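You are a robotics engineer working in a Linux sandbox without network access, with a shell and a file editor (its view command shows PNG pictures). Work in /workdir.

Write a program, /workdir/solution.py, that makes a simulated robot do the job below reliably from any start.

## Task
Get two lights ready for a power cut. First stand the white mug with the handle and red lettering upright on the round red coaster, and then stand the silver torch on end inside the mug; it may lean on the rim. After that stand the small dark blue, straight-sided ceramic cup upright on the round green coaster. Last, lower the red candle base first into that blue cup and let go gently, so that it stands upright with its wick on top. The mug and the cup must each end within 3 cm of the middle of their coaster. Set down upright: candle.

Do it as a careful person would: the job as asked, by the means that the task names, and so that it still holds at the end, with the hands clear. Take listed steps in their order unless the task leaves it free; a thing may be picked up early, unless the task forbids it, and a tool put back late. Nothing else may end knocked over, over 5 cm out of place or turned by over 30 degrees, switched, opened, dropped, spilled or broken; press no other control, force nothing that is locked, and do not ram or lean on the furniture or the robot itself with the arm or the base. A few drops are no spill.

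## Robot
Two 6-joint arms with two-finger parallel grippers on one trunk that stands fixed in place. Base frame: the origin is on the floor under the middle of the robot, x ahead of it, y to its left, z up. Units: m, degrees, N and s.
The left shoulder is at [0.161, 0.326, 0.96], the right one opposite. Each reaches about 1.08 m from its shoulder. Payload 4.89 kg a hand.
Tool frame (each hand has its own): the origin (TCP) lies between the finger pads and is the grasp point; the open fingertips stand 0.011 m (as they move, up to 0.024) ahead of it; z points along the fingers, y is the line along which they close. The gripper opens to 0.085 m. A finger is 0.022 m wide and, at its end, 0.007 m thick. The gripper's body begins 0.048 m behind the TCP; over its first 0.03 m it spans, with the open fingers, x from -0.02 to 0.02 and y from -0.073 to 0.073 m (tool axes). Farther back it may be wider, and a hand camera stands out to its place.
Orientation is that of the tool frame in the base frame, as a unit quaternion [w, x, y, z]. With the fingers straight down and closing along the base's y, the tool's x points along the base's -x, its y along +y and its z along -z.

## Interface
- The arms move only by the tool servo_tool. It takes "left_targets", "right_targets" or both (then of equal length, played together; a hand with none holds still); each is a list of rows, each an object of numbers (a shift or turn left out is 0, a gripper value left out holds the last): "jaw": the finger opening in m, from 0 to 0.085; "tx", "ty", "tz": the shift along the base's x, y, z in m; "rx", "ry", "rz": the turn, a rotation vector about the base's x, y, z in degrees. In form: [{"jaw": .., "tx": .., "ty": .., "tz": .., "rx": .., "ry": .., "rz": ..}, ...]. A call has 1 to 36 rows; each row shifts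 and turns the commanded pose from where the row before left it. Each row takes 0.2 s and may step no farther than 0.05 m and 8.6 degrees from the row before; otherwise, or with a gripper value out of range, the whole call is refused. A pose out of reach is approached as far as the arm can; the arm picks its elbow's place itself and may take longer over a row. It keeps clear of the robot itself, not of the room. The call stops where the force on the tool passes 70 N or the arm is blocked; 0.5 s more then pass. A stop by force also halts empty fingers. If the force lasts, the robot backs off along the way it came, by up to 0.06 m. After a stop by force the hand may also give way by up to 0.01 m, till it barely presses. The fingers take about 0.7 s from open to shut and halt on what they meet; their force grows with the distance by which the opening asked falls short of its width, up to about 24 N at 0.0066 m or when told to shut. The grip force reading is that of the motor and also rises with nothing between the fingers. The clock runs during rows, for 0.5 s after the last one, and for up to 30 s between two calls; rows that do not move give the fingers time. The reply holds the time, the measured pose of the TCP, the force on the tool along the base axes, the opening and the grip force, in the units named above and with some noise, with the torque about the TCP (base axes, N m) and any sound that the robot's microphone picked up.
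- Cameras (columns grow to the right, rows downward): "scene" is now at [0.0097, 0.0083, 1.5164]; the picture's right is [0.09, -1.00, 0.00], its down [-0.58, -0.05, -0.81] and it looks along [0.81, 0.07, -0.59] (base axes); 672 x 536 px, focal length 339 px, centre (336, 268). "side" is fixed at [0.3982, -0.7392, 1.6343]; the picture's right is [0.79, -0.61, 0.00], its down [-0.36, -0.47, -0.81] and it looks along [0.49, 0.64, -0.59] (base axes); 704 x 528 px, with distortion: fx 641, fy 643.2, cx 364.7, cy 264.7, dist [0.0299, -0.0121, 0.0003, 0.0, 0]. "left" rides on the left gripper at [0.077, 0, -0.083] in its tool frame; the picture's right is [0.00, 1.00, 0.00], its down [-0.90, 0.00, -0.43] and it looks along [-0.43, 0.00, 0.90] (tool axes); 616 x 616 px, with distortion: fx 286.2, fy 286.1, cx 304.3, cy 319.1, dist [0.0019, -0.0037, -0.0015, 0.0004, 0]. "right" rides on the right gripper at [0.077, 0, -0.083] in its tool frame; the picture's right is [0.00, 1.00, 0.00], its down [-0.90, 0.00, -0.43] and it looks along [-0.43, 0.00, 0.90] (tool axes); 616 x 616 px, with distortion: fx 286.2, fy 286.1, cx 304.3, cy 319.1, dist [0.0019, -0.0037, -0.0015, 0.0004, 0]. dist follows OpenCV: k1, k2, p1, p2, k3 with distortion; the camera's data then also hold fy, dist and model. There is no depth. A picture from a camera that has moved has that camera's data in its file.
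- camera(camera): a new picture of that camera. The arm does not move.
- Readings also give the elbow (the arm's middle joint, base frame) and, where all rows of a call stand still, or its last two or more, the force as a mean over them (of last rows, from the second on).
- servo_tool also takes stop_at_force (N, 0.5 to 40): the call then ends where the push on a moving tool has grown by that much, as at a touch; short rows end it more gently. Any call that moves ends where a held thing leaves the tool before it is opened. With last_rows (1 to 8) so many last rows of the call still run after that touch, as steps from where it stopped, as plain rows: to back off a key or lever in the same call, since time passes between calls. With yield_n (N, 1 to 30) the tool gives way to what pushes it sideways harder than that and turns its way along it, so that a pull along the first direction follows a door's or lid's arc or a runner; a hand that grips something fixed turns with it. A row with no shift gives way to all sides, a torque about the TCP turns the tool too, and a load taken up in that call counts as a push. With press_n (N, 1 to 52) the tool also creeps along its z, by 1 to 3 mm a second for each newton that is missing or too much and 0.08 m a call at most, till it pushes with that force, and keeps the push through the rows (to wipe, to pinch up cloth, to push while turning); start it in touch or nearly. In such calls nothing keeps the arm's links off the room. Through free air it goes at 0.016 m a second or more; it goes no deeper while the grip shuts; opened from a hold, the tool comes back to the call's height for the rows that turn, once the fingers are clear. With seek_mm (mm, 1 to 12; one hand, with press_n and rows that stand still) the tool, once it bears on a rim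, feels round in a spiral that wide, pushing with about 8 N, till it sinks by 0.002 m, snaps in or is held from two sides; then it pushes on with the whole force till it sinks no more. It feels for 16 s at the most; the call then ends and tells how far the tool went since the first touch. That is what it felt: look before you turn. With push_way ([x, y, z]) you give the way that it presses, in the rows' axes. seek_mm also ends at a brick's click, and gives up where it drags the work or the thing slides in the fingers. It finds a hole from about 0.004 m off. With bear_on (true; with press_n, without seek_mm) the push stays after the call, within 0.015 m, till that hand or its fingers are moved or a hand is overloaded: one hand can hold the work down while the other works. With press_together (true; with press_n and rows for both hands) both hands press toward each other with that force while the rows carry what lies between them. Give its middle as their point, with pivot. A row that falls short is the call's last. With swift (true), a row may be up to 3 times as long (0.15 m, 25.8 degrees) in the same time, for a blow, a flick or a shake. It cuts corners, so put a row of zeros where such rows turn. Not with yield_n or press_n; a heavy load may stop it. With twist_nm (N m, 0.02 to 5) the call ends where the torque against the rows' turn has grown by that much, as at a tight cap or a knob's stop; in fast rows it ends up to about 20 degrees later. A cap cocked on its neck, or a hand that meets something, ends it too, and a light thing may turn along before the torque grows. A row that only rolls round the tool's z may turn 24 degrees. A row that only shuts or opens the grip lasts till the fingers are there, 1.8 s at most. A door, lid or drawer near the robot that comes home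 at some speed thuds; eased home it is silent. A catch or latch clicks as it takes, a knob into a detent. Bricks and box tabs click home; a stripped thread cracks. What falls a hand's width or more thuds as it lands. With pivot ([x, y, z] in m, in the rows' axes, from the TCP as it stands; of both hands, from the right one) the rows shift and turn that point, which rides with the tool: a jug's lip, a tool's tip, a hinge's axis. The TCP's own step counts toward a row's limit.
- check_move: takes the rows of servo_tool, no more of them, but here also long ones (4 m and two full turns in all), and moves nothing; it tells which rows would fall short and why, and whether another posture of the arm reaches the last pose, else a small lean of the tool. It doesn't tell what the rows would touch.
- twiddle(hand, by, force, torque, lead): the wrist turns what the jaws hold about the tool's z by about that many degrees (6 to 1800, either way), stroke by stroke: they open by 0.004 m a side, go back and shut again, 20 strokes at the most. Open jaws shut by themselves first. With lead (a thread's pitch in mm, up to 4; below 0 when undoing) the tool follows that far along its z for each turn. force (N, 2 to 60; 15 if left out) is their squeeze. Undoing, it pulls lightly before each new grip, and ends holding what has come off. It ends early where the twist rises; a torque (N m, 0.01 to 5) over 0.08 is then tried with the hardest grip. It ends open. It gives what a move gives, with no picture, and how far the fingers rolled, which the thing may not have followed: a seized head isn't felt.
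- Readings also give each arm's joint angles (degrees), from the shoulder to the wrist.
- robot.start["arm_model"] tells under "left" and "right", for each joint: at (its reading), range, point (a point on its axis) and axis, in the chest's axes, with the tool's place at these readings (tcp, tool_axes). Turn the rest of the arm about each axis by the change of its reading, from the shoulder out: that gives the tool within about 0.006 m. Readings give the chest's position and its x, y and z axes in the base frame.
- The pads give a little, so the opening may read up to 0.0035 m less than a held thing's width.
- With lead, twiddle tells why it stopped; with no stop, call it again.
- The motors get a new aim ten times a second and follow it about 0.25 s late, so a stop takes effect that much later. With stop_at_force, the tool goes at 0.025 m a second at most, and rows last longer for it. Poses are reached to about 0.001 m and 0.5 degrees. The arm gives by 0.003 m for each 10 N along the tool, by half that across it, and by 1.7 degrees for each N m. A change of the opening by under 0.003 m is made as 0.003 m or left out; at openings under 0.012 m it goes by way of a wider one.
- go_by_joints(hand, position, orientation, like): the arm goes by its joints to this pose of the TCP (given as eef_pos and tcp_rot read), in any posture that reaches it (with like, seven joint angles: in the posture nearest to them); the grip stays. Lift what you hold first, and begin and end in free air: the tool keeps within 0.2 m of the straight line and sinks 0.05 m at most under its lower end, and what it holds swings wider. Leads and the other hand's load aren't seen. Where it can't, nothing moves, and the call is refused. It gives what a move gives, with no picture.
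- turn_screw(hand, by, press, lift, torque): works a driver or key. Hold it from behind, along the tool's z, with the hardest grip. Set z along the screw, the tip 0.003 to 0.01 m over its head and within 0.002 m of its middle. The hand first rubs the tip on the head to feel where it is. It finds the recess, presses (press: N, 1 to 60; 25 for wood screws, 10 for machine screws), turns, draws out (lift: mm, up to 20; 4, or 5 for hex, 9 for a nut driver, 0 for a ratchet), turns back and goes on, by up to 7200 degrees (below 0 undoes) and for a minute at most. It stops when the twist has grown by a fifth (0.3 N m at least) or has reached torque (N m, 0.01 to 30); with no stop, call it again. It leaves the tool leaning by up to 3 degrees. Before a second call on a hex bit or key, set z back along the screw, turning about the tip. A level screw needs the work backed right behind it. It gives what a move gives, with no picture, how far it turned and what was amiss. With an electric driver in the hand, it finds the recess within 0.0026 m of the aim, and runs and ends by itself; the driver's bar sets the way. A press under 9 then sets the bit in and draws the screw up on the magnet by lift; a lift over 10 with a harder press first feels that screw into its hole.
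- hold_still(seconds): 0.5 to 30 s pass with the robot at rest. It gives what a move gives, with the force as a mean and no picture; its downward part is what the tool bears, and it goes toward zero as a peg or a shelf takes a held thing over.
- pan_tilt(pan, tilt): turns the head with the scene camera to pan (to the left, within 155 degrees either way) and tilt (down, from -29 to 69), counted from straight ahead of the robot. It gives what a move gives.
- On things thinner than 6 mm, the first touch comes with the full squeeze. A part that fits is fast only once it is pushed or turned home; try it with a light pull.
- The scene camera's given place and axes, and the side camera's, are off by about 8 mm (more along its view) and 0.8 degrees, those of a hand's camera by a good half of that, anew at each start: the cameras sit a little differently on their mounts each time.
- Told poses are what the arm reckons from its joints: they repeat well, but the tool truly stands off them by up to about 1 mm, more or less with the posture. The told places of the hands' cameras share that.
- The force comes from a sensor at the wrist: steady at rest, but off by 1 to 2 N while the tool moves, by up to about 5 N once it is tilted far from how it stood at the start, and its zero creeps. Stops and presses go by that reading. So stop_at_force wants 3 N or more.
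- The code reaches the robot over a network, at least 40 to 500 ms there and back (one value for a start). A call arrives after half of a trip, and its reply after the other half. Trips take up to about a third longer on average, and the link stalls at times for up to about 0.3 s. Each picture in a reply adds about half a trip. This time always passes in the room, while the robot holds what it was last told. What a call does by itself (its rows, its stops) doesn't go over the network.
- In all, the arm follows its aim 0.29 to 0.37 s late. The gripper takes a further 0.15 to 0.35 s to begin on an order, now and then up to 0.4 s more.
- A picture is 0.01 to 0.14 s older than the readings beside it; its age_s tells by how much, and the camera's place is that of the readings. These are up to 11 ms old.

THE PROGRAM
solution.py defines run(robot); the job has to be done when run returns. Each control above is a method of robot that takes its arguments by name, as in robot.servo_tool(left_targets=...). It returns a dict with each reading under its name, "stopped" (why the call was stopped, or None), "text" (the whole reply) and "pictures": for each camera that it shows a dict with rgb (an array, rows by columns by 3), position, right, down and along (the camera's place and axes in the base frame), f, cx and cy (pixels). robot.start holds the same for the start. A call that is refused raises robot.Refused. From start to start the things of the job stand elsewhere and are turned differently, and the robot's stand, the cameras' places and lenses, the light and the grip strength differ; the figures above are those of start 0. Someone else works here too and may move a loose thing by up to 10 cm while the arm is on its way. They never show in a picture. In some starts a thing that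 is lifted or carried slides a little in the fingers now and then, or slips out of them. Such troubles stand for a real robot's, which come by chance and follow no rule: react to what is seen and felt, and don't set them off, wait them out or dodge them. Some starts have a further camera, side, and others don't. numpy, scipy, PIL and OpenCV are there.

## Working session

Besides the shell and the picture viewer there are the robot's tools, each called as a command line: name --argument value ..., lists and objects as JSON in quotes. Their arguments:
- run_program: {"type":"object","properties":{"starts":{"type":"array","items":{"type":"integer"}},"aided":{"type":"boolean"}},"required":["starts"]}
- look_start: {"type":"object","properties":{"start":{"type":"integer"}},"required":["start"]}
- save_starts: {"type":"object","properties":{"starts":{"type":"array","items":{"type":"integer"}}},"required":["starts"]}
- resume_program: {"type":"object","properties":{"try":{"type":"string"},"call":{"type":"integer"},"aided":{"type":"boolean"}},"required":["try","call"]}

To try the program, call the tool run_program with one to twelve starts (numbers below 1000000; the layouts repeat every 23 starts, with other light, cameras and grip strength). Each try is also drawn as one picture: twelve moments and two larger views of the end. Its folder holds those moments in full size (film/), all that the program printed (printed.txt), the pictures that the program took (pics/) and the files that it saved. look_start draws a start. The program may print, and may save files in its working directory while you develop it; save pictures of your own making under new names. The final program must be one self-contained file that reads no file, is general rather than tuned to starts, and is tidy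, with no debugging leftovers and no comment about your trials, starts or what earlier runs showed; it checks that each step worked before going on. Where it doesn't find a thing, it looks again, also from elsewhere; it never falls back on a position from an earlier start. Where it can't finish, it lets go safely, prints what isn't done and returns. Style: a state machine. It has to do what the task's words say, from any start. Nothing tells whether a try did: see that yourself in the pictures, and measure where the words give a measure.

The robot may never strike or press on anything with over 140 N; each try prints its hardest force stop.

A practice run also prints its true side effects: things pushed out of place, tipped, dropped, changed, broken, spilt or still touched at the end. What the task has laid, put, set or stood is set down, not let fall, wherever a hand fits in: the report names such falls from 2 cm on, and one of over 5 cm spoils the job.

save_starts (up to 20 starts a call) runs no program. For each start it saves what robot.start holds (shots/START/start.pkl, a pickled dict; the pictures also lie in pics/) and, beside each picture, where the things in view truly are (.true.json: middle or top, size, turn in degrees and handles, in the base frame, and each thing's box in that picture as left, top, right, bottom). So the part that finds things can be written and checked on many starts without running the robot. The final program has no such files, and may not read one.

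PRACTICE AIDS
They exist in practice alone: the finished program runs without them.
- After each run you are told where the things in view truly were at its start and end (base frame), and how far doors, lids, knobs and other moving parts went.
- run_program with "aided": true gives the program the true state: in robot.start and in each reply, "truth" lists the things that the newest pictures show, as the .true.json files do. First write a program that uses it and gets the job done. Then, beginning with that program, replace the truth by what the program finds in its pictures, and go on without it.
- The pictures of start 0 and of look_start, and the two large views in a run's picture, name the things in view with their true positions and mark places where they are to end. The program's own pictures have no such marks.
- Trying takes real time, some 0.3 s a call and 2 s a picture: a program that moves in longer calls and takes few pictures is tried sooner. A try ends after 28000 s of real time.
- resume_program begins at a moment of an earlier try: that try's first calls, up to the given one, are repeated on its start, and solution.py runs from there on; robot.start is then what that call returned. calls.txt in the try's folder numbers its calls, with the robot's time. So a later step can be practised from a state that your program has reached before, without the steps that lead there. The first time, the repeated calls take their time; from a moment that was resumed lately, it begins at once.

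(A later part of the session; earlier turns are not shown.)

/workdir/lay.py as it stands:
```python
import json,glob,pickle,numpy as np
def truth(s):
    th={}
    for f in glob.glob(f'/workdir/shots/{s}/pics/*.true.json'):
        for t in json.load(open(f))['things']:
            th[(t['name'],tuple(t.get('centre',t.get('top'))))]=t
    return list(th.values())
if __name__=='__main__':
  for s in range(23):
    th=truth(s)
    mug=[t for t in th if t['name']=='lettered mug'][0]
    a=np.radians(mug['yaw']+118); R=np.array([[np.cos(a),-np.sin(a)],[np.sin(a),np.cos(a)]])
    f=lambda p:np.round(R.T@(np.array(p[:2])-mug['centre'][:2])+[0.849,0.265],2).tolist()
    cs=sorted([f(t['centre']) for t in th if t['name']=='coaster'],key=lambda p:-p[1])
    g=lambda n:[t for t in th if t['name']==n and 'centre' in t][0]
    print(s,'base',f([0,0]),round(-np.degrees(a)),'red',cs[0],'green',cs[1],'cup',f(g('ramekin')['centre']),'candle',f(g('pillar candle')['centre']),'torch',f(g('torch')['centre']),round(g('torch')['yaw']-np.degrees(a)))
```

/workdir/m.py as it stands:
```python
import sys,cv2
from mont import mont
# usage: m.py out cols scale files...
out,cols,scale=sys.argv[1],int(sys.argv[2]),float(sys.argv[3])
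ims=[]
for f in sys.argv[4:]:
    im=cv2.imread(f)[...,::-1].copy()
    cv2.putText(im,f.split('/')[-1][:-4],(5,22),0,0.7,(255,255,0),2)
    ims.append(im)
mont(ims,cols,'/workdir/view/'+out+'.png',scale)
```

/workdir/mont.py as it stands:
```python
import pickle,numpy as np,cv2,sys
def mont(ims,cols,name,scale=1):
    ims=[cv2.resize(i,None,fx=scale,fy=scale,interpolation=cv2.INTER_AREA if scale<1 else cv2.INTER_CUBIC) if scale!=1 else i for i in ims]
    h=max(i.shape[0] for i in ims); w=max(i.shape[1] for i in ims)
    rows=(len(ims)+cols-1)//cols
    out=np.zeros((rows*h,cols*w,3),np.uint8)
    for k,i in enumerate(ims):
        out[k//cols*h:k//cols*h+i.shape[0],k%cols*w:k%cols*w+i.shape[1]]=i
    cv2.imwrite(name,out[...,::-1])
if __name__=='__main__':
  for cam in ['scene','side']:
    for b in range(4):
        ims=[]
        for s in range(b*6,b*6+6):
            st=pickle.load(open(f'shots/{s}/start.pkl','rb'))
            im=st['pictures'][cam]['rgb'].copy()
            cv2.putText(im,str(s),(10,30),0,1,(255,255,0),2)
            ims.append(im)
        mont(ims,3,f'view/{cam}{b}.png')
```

```bash
cd /workdir; for s in 23 3 13; do echo "#### $s"; grep -v "^way" runs/006_start$s/printed.txt | sed -e 's/the force on the tool changed.*got/FORCE/; s/the commanded pose is now the measured one//; s/ \[\]$//; s/None //' | awk '/== candle/{exit} {print}' | cut -c1-150; done
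```

```text
#### 23
== white mug right 1.172734111219875 tilt 54.99999999999999 51.99999999999999 10.0
2.3 [0.2591, 0.6701, 1.2501] F [0.7, -1.3, 0.4] M [0.21, 0.08, 0.01] gap 0.0851 0.0
3.9 [0.5196, -0.3099, 1.204] F [-0.4, 0.0, 0.0] M [0.01, -0.05, -0.01] gap 0.03 0.1
8.9 [0.7757, 0.2358, 1.1076] F [1.8, -2.3, 0.6] M [0.03, 0.18, 0.28] gap 0.03 0.1
    lettered mug [0.849, 0.265, 0.998] -118.0 0 [0.949, 1.047]
   expected [0.8581547  0.28221748 0.998     ]
10.2 [0.8055, 0.2756, 1.0726] F [2.1, -1.8, 0.7] M [-0.03, 0.2, 0.29] gap 0.03 0.0
12.6 [0.8257, 0.301, 1.0491] F [2.5, -2.0, 1.0] M [-0.04, 0.27, 0.34] gap 0.03 0.0
    lettered mug [0.849, 0.265, 0.998] -118.0 0 [0.949, 1.047]
14.0 [0.8258, 0.3007, 1.0493] F [3.4, -2.8, 1.7] M [-0.06, 0.24, 0.36] gap 0.0104 33.1
    lettered mug [0.848, 0.266, 0.998] -118.0 1 [0.949, 1.048]
15.4 [0.8257, 0.3012, 1.054] F [2.6, -2.0, -2.3] M [0.06, 0.33, 0.33] gap 0.01 32.6
    lettered mug [0.848, 0.268, 1.002] -118.0 1 [0.951, 1.052]
18.0 [0.8258, 0.3011, 1.0544] F [2.6, -2.3, -2.4] M [0.1, 0.33, 0.35] gap 0.01 32.8
    lettered mug [0.848, 0.268, 1.002] -117.0 1 [0.951, 1.053]
19.5 [0.7886, 0.3003, 1.0561] F [2.8, -2.0, -2.3] M [0.09, 0.37, 0.34] gap 0.01 33.0
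    lettered mug [0.811, 0.266, 1.004] -118.0 1 [0.954, 1.054]
21.3 [0.7523, 0.3009, 1.0562] F [2.9, -1.9, -2.6] M [0.11, 0.35, 0.36] gap 0.01 32.8
    lettered mug [0.775, 0.267, 1.004] -118.0 1 [0.954, 1.054]
22.9 [0.7144, 0.3013, 1.0556] F [2.4, -2.2, -2.5] M [0.12, 0.32, 0.32] gap 0.01 32.3
    lettered mug [0.737, 0.268, 1.003] -118.0 1 [0.953, 1.054]
27.5 [0.703, 0.2147, 1.0861] F [2.0, -1.9, -2.7] M [0.11, 0.26, 0.26] gap 0.01 33.0
29.6 [0.8104, 0.0466, 1.1249] F [1.6, -2.3, -2.5] M [0.18, 0.2, 0.29] gap 0.01 32.9
32.0 [0.9617, -0.0998, 1.0419] F [1.3, -2.7, -2.3] M [0.25, 0.19, 0.3] gap 0.01 32.9
33.2 [0.9618, -0.0998, 1.0419] F [1.4, -3.0, -2.7] M [0.28, 0.15, 0.34] gap 0.01 32.8
    lettered mug [0.956, -0.14, 0.989] -160.0 2 [0.938, 1.04]
   expected [ 0.974 -0.135  0.99 ]
34.8 [0.9626, -0.0991, 1.0286] F [1.5, -3.0, -2.3] M [0.26, 0.22, 0.34] gap 0.01 32.6
37.6 stopped in row 11 (right hand): FORCE [0.9629, -0.0987, 1.0171] F [1.6, -3.1, -0.8] M [0.21, 0.23, 0.37] gap 0.01 32.9
   touch at 0.000510993040395924
38.9 [0.9629, -0.0986, 1.0173] F [1.4, -3.5, -1.7] M [0.26, 0.21, 0.39] gap 0.01 32.8
    lettered mug [0.957, -0.139, 0.965] -159.0 1 [0.915, 1.015]
40.2 [0.9628, -0.0995, 1.0173] F [1.5, -2.8, 0.8] M [0.14, 0.18, 0.31] gap 0.0226 0.0
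    lettered mug [0.958, -0.139, 0.965] -159.0 0 [0.916, 1.014]
41.6 [0.9627, -0.0995, 1.0172] F [1.7, -3.0, 0.6] M [0.16, 0.17, 0.34] gap 0.0303 0.1
    lettered mug [0.958, -0.139, 0.965] -159.0 0 [0.916, 1.014]
43.7 [0.8811, -0.1134, 1.0733] F [1.5, -2.8, 0.2] M [0.15, 0.14, 0.31] gap 0.0303 0.0
    lettered mug [0.958, -0.139, 0.965] -159.0 0 [0.916, 1.014]
== torch right 0.40030566326245137 tilt 72.0 -121.99999999999999 -19.999999999999993
45.0 [0.2594, 0.67, 1.2499] F [-0.5, -0.3, 0.0] M [0.04, -0.06, -0.01] gap 0.0851 0.1
46.7 [0.8813, -0.1133, 1.0741] F [1.6, -2.9, 0.4] M [0.16, 0.14, 0.32] gap 0.0777 0.0
49.7 [0.7689, -0.0954, 1.0336] F [0.1, 0.1, 0.5] M [0.02, 0.0, 0.01] gap 0.0777 0.1
    torch [0.724, -0.168, 0.932] 58.0 0 [0.91, 0.954]
   expected [ 0.724 -0.168  0.932]
51.5 [0.7595, -0.1121, 0.9761] F [-0.3, 0.4, 0.4] M [-0.05, -0.05, 0.03] gap 0.0777 0.0
53.9 [0.7534, -0.1212, 0.9368] F [-0.3, 0.7, 0.5] M [-0.07, -0.06, 0.04] gap 0.0777 0.1
    torch [0.724, -0.168, 0.932] 58.0 0 [0.91, 0.954]
56.1 [0.7532, -0.121, 0.9372] F [-0.2, 0.6, 0.6] M [-0.05, -0.04, 0.03] gap 0.0437 32.4
    torch [0.724, -0.168, 0.932] 58.0 0 [0.91, 0.954]
58.4 [0.7537, -0.1219, 0.9676] F [0.2, 0.3, -1.8] M [0.06, -0.03, 0.0] gap 0.0437 32.2
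    torch [0.724, -0.169, 0.962] 58.0 0 [0.94, 0.985]
61.0 [0.7537, -0.1218, 0.9676] F [-0.2, 0.6, -2.0] M [0.01, -0.09, 0.02] gap 0.0437 32.3
    torch [0.724, -0.169, 0.962] 58.0 0 [0.94, 0.985]
64.8 [0.9486, -0.1362, 1.1835] F [0.3, -3.4, -1.4] M [0.29, 0.05, 0.34] gap 0.0437 32.6
66.4 [0.9683, -0.1326, 1.1763] F [1.4, -3.6, -1.3] M [0.14, 0.13, 0.39] gap 0.0437 32.3
67.6 [0.9685, -0.133, 1.1762] F [1.3, -3.5, -1.5] M [0.13, 0.11, 0.38] gap 0.0437 32.1
    torch [0.973, -0.135, 1.12] -40.0 90 [1.037, 1.204]
   expected [ 0.974  -0.135   1.1225]
72.8 [0.9688, -0.1329, 1.0713] F [1.5, -3.9, -1.3] M [0.16, 0.14, 0.43] gap 0.0437 32.3
75.7 stopped in row 11 (right hand): FORCE [0.9682, -0.1329, 1.0608] F [1.6, -4.3, 1.2] M [0.19, 0.1, 0.48] gap 0.0437 32.4
   touch at 0.0008000000000001339
76.9 [0.9682, -0.1329, 1.0608] F [1.2, -4.5, 1.1] M [0.18, 0.11, 0.52] gap 0.0437 32.5
    torch [0.973, -0.135, 1.005] -164.0 90 [0.921, 1.089]
78.5 [0.9684, -0.1331, 1.0608] F [1.4, -4.2, 1.0] M [0.19, 0.16, 0.47] gap 0.0555 0.0
    torch [0.977, -0.136, 1.005] -30.0 87 [0.92, 1.089]
79.8 [0.9683, -0.1331, 1.0608] F [1.2, -4.0, 0.9] M [0.16, 0.15, 0.46] gap 0.0777 0.1
    torch [0.977, -0.136, 1.005] -29.0 87 [0.92, 1.089]
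82.0 [0.8793, -0.1007, 1.0909] F [1.8, -4.1, 0.5] M [0.15, 0.11, 0.42] gap 0.0777 0.1
    torch [0.977, -0.136, 1.005] -29.0 87 [0.92, 1.089]
== blue cup right 0.08187798618580397 tilt 14.999999999999995 -4.000000000000023 -10.000000000000004
83.6 [0.26, 0.6702, 1.2495] F [-0.2, -0.8, -0.4] M [0.12, -0.03, 0.0] gap 0.0851 0.1
85.2 [0.8794, -0.1006, 1.091] F [1.8, -4.1, 0.5] M [0.16, 0.12, 0.41] gap 0.03 0.0
87.8 [0.9368, -0.3433, 1.05] F [-0.3, -0.8, 0.6] M [0.08, -0.02, 0.02] gap 0.0296 0.0
    ramekin [0.968, -0.308, 0.933] 116.0 0 [0.91, 0.955]
   expected [ 0.968  -0.308   0.9325]
89.1 [0.953, -0.3466, 0.9918] F [0.1, -1.2, 0.5] M [0.15, -0.01, 0.04] gap 0.0296 0.1
91.5 [0.9622, -0.3472, 0.9531] F [0.2, -1.0, 0.6] M [0.12, 0.03, 0.04] gap 0.0296 0.0
    ramekin [0.968, -0.308, 0.933] 116.0 0 [0.91, 0.955]
93.1 [0.962, -0.3471, 0.9533] F [-0.6, -0.4, 0.8] M [0.22, 0.01, 0.1] gap 0.007 32.9
    ramekin [0.968, -0.311, 0.933] 115.0 0 [0.91, 0.955]
95.2 [0.963, -0.3465, 0.9831] F [-0.1, -1.2, -1.5] M [0.1, -0.04, 0.02] gap 0.0067 32.7
    ramekin [0.969, -0.311, 0.962] 115.0 1 [0.938, 0.986]
97.8 [0.9629, -0.3465, 0.9831] F [0.0, -1.2, -1.5] M [0.1, -0.01, 0.02] gap 0.0067 32.8
    ramekin [0.969, -0.311, 0.962] 115.0 1 [0.938, 0.986]
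100.2 [0.7767, -0.3768, 0.9832] F [-0.1, -1.0, -1.3] M [0.08, -0.01, 0.06] gap 0.0067 32.5
101.5 [0.7767, -0.3769, 0.984] F [0.0, -1.0, -1.7] M [0.07, -0.04, 0.05] gap 0.0067 32.9
    ramekin [0.787, -0.342, 0.962] 109.0 1 [0.939, 0.986]
   expected [ 0.786  -0.339   0.9635]
103.0 [0.7771, -0.3768, 0.9708] F [-0.1, -0.9, -0.8] M [0.06, 0.02, 0.05] gap 0.0067 32.6
105.9 stopped in row 11 (right hand): FORCE [0.7766, -0.3772, 0.9593] F [-0.2, -1.1, 1.1] M [0.1, 0.02, 0.03] gap 0.0067 32.6
   touch at 0.0002707706729346837
107.1 [0.7767, -0.3771, 0.9598] F [-0.1, -0.8, 0.4] M [0.16, -0.02, 0.03] gap 0.0067 32.9
    ramekin [0.787, -0.342, 0.939] 109.0 1 [0.916, 0.962]
108.5 [0.7767, -0.3771, 0.9598] F [-0.1, -1.0, 0.6] M [0.12, -0.01, 0.03] gap 0.0192 0.1
    ramekin [0.786, -0.342, 0.939] 109.0 0 [0.916, 0.961]
109.6 [0.7767, -0.3771, 0.9598] F [-0.1, -0.6, 0.4] M [0.06, -0.01, 0.02] gap 0.03 0.1
    ramekin [0.786, -0.342, 0.939] 109.0 0 [0.916, 0.961]
111.8 [0.7515, -0.3724, 1.0561] F [0.0, -1.2, 0.0] M [0.13, -0.02, 0.03] gap 0.03 0.1
    ramekin [0.786, -0.342, 0.939] 109.0 0 [0.916, 0.961]
#### 3
== white mug right 0.32018521059519683 tilt 40.00000000000001 31.999999999999993 9.999999999999998
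3.2 [0.5202, 0.1523, 1.26] F [0.3, 0.0, -0.5] M [-0.01, 0.01, -0.02] gap 0.0852 0.1
5.4 [0.4012, 0.3118, 1.2727] F [0.6, -0.6, -0.3] M [0.09, 0.06, 0.0] gap 0.0852 0.1
7.6 [0.3055, 0.4835, 1.2677] F [-0.1, -0.5, 0.0] M [0.09, -0.02, -0.02] gap 0.0852 0.1
9.7 [0.2604, 0.67, 1.2504] F [0.0, -0.8, 0.2] M [0.11, -0.03, 0.01] gap 0.0852 0.0
11.5 [0.4515, -0.3337, 1.1841] F [-0.2, -0.3, 0.1] M [0.05, -0.04, 0.01] gap 0.0304 0.2
16.5 [0.7305, 0.2277, 1.123] F [-1.0, -1.6, 1.1] M [0.17, -0.13, 0.07] gap 0.0304 0.0
    lettered mug [0.799, 0.216, 0.998] -118.0 0 [0.949, 1.047]
   expected [0.8081547  0.23321748 0.998     ]
17.9 [0.7629, 0.2475, 1.079] F [-1.2, -1.6, 1.2] M [0.14, -0.13, 0.06] gap 0.0304 0.0
20.4 [0.784, 0.2617, 1.0471] F [-0.8, -1.5, 0.6] M [0.15, -0.13, 0.07] gap 0.0304 0.2
    lettered mug [0.805, 0.186, 0.998] -119.0 0 [0.949, 1.047]
22.0 [0.7848, 0.2617, 1.0475] F [-0.8, -1.3, 1.0] M [0.1, -0.1, 0.05] gap 0.0 27.6
    lettered mug [0.805, 0.186, 0.998] -119.0 0 [0.949, 1.047]
23.3 [0.7842, 0.2619, 1.0533] F [-0.2, -1.1, 0.7] M [0.11, -0.05, 0.05] gap 0.0 27.0
    lettered mug [0.805, 0.186, 0.998] -119.0 0 [0.949, 1.047]
25.9 [0.7842, 0.2618, 1.0534] F [-0.3, -0.9, 0.4] M [0.11, -0.09, 0.03] gap 0.0 27.0
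    lettered mug [0.805, 0.186, 0.998] -119.0 0 [0.949, 1.047]
27.5 [0.7467, 0.2622, 1.053] F [-0.8, -1.9, 1.2] M [0.17, -0.08, 0.11] gap 0.0 26.7
    lettered mug [0.805, 0.186, 0.998] -119.0 0 [0.949, 1.047]
29.1 [0.7104, 0.2617, 1.0537] F [-0.4, -1.2, 0.9] M [0.11, -0.06, 0.06] gap 0.0 27.5
    lettered mug [0.805, 0.186, 0.998] -119.0 0 [0.949, 1.047]
30.6 [0.6732, 0.2621, 1.054] F [-0.7, -1.3, 0.9] M [0.11, -0.09, 0.05] gap 0.0 27.6
    lettered mug [0.805, 0.186, 0.998] -119.0 0 [0.949, 1.047]
LOST
32.1 [0.6736, 0.262, 1.1531] F [-0.7, -1.9, 0.7] M [0.2, -0.1, 0.09] gap 0.0 26.9
no plan torch
== blue cup right 0.09446646797659679 tilt 29.99999999999999 -1.0000000000000013 0.0
33.5 [0.2593, 0.6703, 1.2506] F [0.1, -0.2, -0.3] M [0.03, 0.02, -0.01] gap 0.0852 0.1
35.1 [0.6735, 0.2622, 1.1532] F [-0.9, -1.6, 0.5] M [0.17, -0.13, 0.06] gap 0.03 0.1
38.7 [0.7933, -0.0533, 1.0869] F [-1.3, -0.9, 2.1] M [0.14, -0.1, 0.05] gap 0.03 0.1
41.7 [0.9494, -0.3281, 1.0397] F [-1.1, -0.8, 2.1] M [0.1, -0.07, 0.04] gap 0.03 0.1
    ramekin [1.003, -0.368, 0.933] -81.0 0 [0.91, 0.955]
   expected [ 1.003  -0.368   0.9325]
43.1 [0.9797, -0.3285, 0.9876] F [-1.0, -0.9, 1.8] M [0.1, -0.09, 0.05] gap 0.03 0.1
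45.7 [1.0005, -0.3299, 0.9536] F [-0.9, -1.3, 2.2] M [0.18, -0.04, 0.1] gap 0.03 0.1
    ramekin [1.003, -0.368, 0.933] -81.0 0 [0.91, 0.955]
47.1 [1.0004, -0.3301, 0.954] F [-1.7, -1.6, 2.6] M [0.03, -0.08, 0.01] gap 0.0092 34.1
    ramekin [1.003, -0.364, 0.933] -80.0 0 [0.91, 0.955]
49.2 [1.0, -0.3281, 0.9825] F [-1.0, -0.7, -0.5] M [0.16, -0.13, 0.03] gap 0.0092 33.6
    ramekin [1.003, -0.362, 0.96] -80.0 2 [0.936, 0.984]
51.8 [1.0001, -0.3282, 0.9829] F [-0.9, -0.8, -0.1] M [0.17, -0.11, 0.03] gap 0.0092 33.9
    ramekin [1.003, -0.362, 0.961] -80.0 2 [0.936, 0.985]
54.1 [0.8304, -0.3257, 0.9846] F [-0.8, 0.4, 3.6] M [0.11, -0.06, 0.05] gap 0.0036 29.3
55.3 [0.8304, -0.3259, 0.9846] F [-0.6, -0.5, 3.9] M [0.13, -0.04, 0.04] gap 0.0036 29.4
    ramekin [0.849, -0.359, 0.938] -60.0 0 [0.916, 0.961]
   expected [ 0.835  -0.365   0.9635]
56.6 stopped in row 3 (right hand): FORCE [0.8305, -0.3259, 0.9847] F [-1.2, -0.9, 4.0] M [0.14, -0.12, 0.05] gap 0.0036 29.3
58.0 stopped in row 4 (right hand): FORCE [0.8303, -0.326, 0.9848] F [-0.6, -1.2, 3.9] M [0.17, -0.04, 0.07] gap 0.0036 28.9
   touch at 0.02551539030917349
59.2 [0.8304, -0.3259, 0.9849] F [-0.6, -1.2, 3.0] M [0.14, -0.07, 0.04] gap 0.0036 29.0
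    ramekin [0.849, -0.359, 0.939] -61.0 0 [0.916, 0.962]
60.5 [0.8303, -0.326, 0.9842] F [0.2, -0.9, 2.4] M [0.12, 0.11, 0.04] gap 0.0161 0.2
    ramekin [0.85, -0.364, 0.938] -59.0 0 [0.916, 0.961]
62.1 [0.8303, -0.3259, 0.9845] F [0.0, -0.7, 2.1] M [0.1, 0.07, 0.04] gap 0.03 0.2
    ramekin [0.85, -0.364, 0.938] -59.0 0 [0.916, 0.961]
64.3 [0.7796, -0.3261, 1.0712] F [-0.2, -1.2, 1.2] M [0.17, -0.03, 0.07] gap 0.03 0.1
    ramekin [0.85, -0.364, 0.938] -59.0 0 [0.916, 0.961]
#### 13
== white mug left 0.9909521178879923 tilt 54.99999999999999 31.999999999999993 -10.000000000000002
3.9 [0.2595, -0.6698, 1.2511] F [-0.2, 0.2, 0.0] M [-0.01, -0.03, 0.0] gap 0.0851 0.0
5.8 [0.409, 0.5571, 1.1932] F [0.2, 0.0, 0.0] M [0.0, 0.04, 0.0] gap 0.0304 0.0
10.2 [0.5018, 0.378, 1.2356] F [-0.7, 1.4, 0.0] M [-0.05, -0.02, -0.21] gap 0.0304 0.0
13.4 [0.7642, 0.2668, 1.107] F [-0.4, 1.4, 0.7] M [-0.07, 0.05, -0.25] gap 0.0304 0.2
    lettered mug [0.849, 0.265, 0.998] -118.0 0 [0.949, 1.047]
   expected [0.8581547  0.28221748 0.998     ]
15.1 [0.8069, 0.2932, 1.0726] F [-0.6, 1.6, 0.7] M [-0.1, 0.05, -0.25] gap 0.0304 0.0
17.6 [0.8336, 0.3112, 1.0493] F [-0.6, 1.3, 0.5] M [-0.03, 0.01, -0.23] gap 0.0304 0.1
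    lettered mug [0.849, 0.265, 0.998] -118.0 0 [0.949, 1.047]
19.4 [0.8336, 0.3109, 1.0496] F [0.1, 0.2, 1.5] M [-0.02, 0.01, -0.2] gap 0.0096 43.1
    lettered mug [0.847, 0.267, 0.999] -120.0 1 [0.949, 1.048]
21.1 [0.835, 0.3117, 1.0546] F [-0.3, 1.8, -3.4] M [0.09, 0.02, -0.28] gap 0.0096 42.6
    lettered mug [0.849, 0.268, 1.003] -119.0 0 [0.954, 1.053]
23.9 [0.835, 0.3117, 1.0546] F [-0.5, 1.9, -3.3] M [0.06, 0.02, -0.31] gap 0.0096 42.7
    lettered mug [0.849, 0.268, 1.003] -119.0 0 [0.954, 1.053]
25.6 [0.7968, 0.3103, 1.0562] F [0.1, 1.1, -2.8] M [0.12, 0.12, -0.17] gap 0.0096 42.9
    lettered mug [0.811, 0.267, 1.005] -119.0 0 [0.955, 1.054]
27.4 [0.7596, 0.3112, 1.0551] F [-0.4, 1.4, -2.8] M [0.07, 0.07, -0.23] gap 0.0096 42.9
    lettered mug [0.774, 0.268, 1.004] -120.0 1 [0.953, 1.054]
29.1 [0.7232, 0.3107, 1.055] F [0.1, 1.2, -2.9] M [0.1, 0.13, -0.19] gap 0.0096 42.7
    lettered mug [0.737, 0.267, 1.003] -119.0 0 [0.954, 1.053]
32.6 [0.7157, 0.2265, 1.0857] F [-0.4, 2.4, -2.8] M [0.02, 0.03, -0.35] gap 0.0096 42.7
35.7 [0.8745, -0.0465, 1.0574] F [0.2, 3.0, -2.5] M [-0.04, 0.1, -0.44] gap 0.0096 43.1
37.4 [0.9544, -0.1067, 1.041] F [-0.3, 2.2, -1.9] M [0.01, 0.12, -0.33] gap 0.0096 42.8
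38.8 [0.9541, -0.1064, 1.0413] F [-0.2, 2.4, -1.8] M [0.03, 0.13, -0.34] gap 0.0096 42.7
    lettered mug [0.935, -0.148, 0.99] -161.0 1 [0.94, 1.039]
   expected [ 0.953 -0.144  0.99 ]
40.7 [0.955, -0.1064, 1.0285] F [0.2, 2.8, -1.9] M [-0.03, 0.15, -0.4] gap 0.0096 42.4
43.8 stopped in row 12 (left hand): FORCE [0.9548, -0.1061, 1.0168] F [0.4, 2.7, 0.1] M [-0.01, 0.23, -0.39] gap 0.0096 42.4
   touch at 0.000210993040395957
45.1 [0.955, -0.1066, 1.0168] F [0.6, 3.6, 0.7] M [0.06, 0.23, -0.4] gap 0.0096 43.1
    lettered mug [0.936, -0.148, 0.965] -161.0 1 [0.915, 1.015]
46.7 [0.9551, -0.1067, 1.0167] F [0.4, 2.5, 1.3] M [-0.09, 0.2, -0.38] gap 0.0215 0.1
    lettered mug [0.937, -0.149, 0.965] -161.0 0 [0.916, 1.014]
48.3 [0.955, -0.1067, 1.0167] F [0.2, 2.7, 1.4] M [-0.1, 0.21, -0.39] gap 0.03 0.0
    lettered mug [0.937, -0.149, 0.965] -161.0 0 [0.916, 1.014]
50.6 [0.8745, -0.093, 1.074] F [0.5, 2.4, 0.5] M [-0.08, 0.13, -0.35] gap 0.03 0.0
    lettered mug [0.937, -0.149, 0.965] -161.0 0 [0.916, 1.014]
== torch right 0.18822341000261317 tilt 64.0 -135.0 10.0
58.9 [0.2588, 0.6691, 1.251] F [-0.5, -0.1, -0.2] M [0.04, -0.05, -0.02] gap 0.03 0.1
60.4 [0.2597, -0.6697, 1.2511] F [-0.2, -0.1, -0.1] M [0.03, -0.03, 0.0] gap 0.0772 0.0
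66.5 [0.7614, -0.1542, 1.027] F [-0.5, 0.6, -0.6] M [-0.09, -0.05, 0.05] gap 0.0772 0.1
    torch [0.691, -0.224, 0.932] 45.0 0 [0.91, 0.954]
   expected [ 0.691 -0.224  0.932]
68.2 [0.742, -0.1741, 0.9738] F [-0.6, 1.0, -0.8] M [-0.13, -0.05, 0.07] gap 0.0772 0.0
70.8 [0.7288, -0.1849, 0.9384] F [-0.5, 0.6, -0.7] M [-0.09, -0.04, 0.07] gap 0.0772 0.0
    torch [0.717, -0.297, 0.932] 29.0 0 [0.91, 0.954]
72.8 [0.7288, -0.1849, 0.9384] F [-0.7, 0.6, -0.7] M [-0.07, -0.06, 0.06] gap 0.0 33.9
    torch [0.717, -0.297, 0.932] 29.0 0 [0.91, 0.954]
75.3 [0.7292, -0.1852, 0.9677] F [-0.2, 0.7, -0.6] M [-0.1, 0.0, 0.02] gap 0.0 34.6
    torch [0.717, -0.297, 0.932] 29.0 0 [0.91, 0.954]
78.1 [0.7292, -0.1852, 0.9676] F [-0.4, 1.0, -0.9] M [-0.14, -0.01, 0.03] gap 0.0 34.4
    torch [0.717, -0.297, 0.932] 29.0 0 [0.91, 0.954]
LOST
80.3 [0.7297, -0.1859, 1.0677] F [-0.1, 1.0, -0.8] M [-0.14, 0.02, 0.04] gap 0.0 34.4
== blue cup right 0.09433418468501217 tilt 29.99999999999999 -1.9999999999999971 0.0
81.7 [0.2595, 0.6702, 1.2498] F [-0.3, -0.2, 0.1] M [0.02, -0.01, 0.0] gap 0.0297 0.1
83.4 [0.7297, -0.1858, 1.068] F [0.1, 0.8, -0.6] M [-0.1, 0.02, 0.02] gap 0.03 0.1
86.3 [0.9547, -0.3188, 1.0397] F [-2.6, -1.3, 1.5] M [0.08, -0.22, 0.09] gap 0.03 0.1
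    ramekin [1.007, -0.36, 0.933] -132.0 0 [0.91, 0.955]
   expected [ 1.007  -0.36    0.9325]
88.1 [0.985, -0.3195, 0.9887] F [-2.6, -1.1, 1.8] M [0.05, -0.22, 0.09] gap 0.03 0.0
90.8 [1.0045, -0.3219, 0.9536] F [-2.1, -1.2, 2.0] M [0.08, -0.13, 0.1] gap 0.03 0.0
    ramekin [1.007, -0.36, 0.933] -132.0 0 [0.91, 0.955]
92.4 [1.0043, -0.322, 0.9541] F [-2.5, -1.6, 2.7] M [-0.08, -0.12, 0.05] gap 0.0106 42.3
    ramekin [1.007, -0.358, 0.933] -132.0 0 [0.91, 0.956]
94.9 [1.005, -0.3211, 0.9824] F [-2.6, -1.1, 0.3] M [0.1, -0.2, 0.07] gap 0.0106 43.1
    ramekin [1.007, -0.357, 0.961] -131.0 1 [0.937, 0.984]
97.6 [1.0051, -0.3211, 0.9825] F [-2.6, -1.1, 0.1] M [0.1, -0.22, 0.07] gap 0.0106 42.2
    ramekin [1.007, -0.357, 0.961] -131.0 1 [0.937, 0.984]
100.0 [0.8834, -0.3187, 0.9845] F [-2.2, -1.3, 0.0] M [0.14, -0.18, 0.08] gap 0.0106 42.7
101.4 [0.8835, -0.3186, 0.9846] F [-1.7, -1.1, 0.4] M [0.12, -0.09, 0.08] gap 0.0106 42.9
    ramekin [0.887, -0.354, 0.963] -130.0 2 [0.938, 0.987]
   expected [ 0.888  -0.358   0.9635]
103.3 [0.8839, -0.3183, 0.9716] F [-2.8, -1.4, 0.7] M [0.15, -0.19, 0.11] gap 0.0106 43.0
106.2 stopped in row 11 (right hand): FORCE [0.8845, -0.3186, 0.9605] F [-2.4, -0.8, 1.7] M [-0.01, -0.21, 0.08] gap 0.0106 43.0
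   touch at 0.001215390309173503
107.5 [0.8846, -0.3188, 0.9608] F [-1.8, -1.6, 2.8] M [-0.04, -0.18, 0.15] gap 0.0106 43.1
    ramekin [0.888, -0.355, 0.939] -130.0 1 [0.915, 0.963]
109.1 [0.8845, -0.3188, 0.9608] F [-2.4, -1.3, 1.4] M [0.08, -0.2, 0.1] gap 0.0224 0.2
    ramekin [0.888, -0.355, 0.939] -130.0 0 [0.916, 0.961]
110.6 [0.8845, -0.3188, 0.9608] F [-2.4, -1.0, 1.7] M [0.04, -0.18, 0.08] gap 0.0304 0.1
    ramekin [0.888, -0.355, 0.939] -130.0 0 [0.916, 0.961]
112.9 [0.8342, -0.318, 1.0471] F [-2.3, -1.2, 1.9] M [0.07, -0.16, 0.08] gap 0.0304 0.1
    ramekin [0.888, -0.355, 0.939] -130.0 0 [0.916, 0.961]
```

```bash
cd /workdir
python - <<'EOF'
from lay import truth
for t in truth(0):
    if t['name'] in ('lettered mug','torch','ramekin','pillar candle','white mug'): print(t)
EOF
python m.py a 4 0.62 $(ls runs/006_start23/pics/*_right.png | tail -n +2 | head -20)
```

```text
{'name': 'lettered mug', 'centre': [0.849, 0.265, 0.998], 'size': [0.119, 0.08, 0.098], 'yaw': -118.0, 'tilt': 0, 'foot_top_z': [0.949, 1.047], 'handles': [[0.825, 0.219, 1.005]], 'box': [102, 491, 174, 545]}
{'name': 'torch', 'centre': [0.724, -0.168, 0.932], 'size': [0.167, 0.044, 0.044], 'yaw': 58.0, 'tilt': 0, 'foot_top_z': [0.91, 0.954], 'handles': [[0.712, -0.188, 0.928]]}
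{'name': 'white mug', 'top': [0.858, 0.282, 0.955], 'size': [0.053, 0.053], 'yaw': -118.0}
{'name': 'ramekin', 'centre': [0.968, -0.308, 0.933], 'size': [0.084, 0.084, 0.045], 'yaw': 116.0, 'tilt': 0, 'foot_top_z': [0.91, 0.955]}
{'name': 'pillar candle', 'centre': [0.665, -0.293, 0.955], 'size': [0.052, 0.052, 0.09], 'yaw': -9.0, 'tilt': 0, 'foot_top_z': [0.91, 1.0]}
{'name': 'ramekin', 'top': [0.968, -0.308, 0.914], 'size': [0.054, 0.054], 'yaw': 116.0}
```

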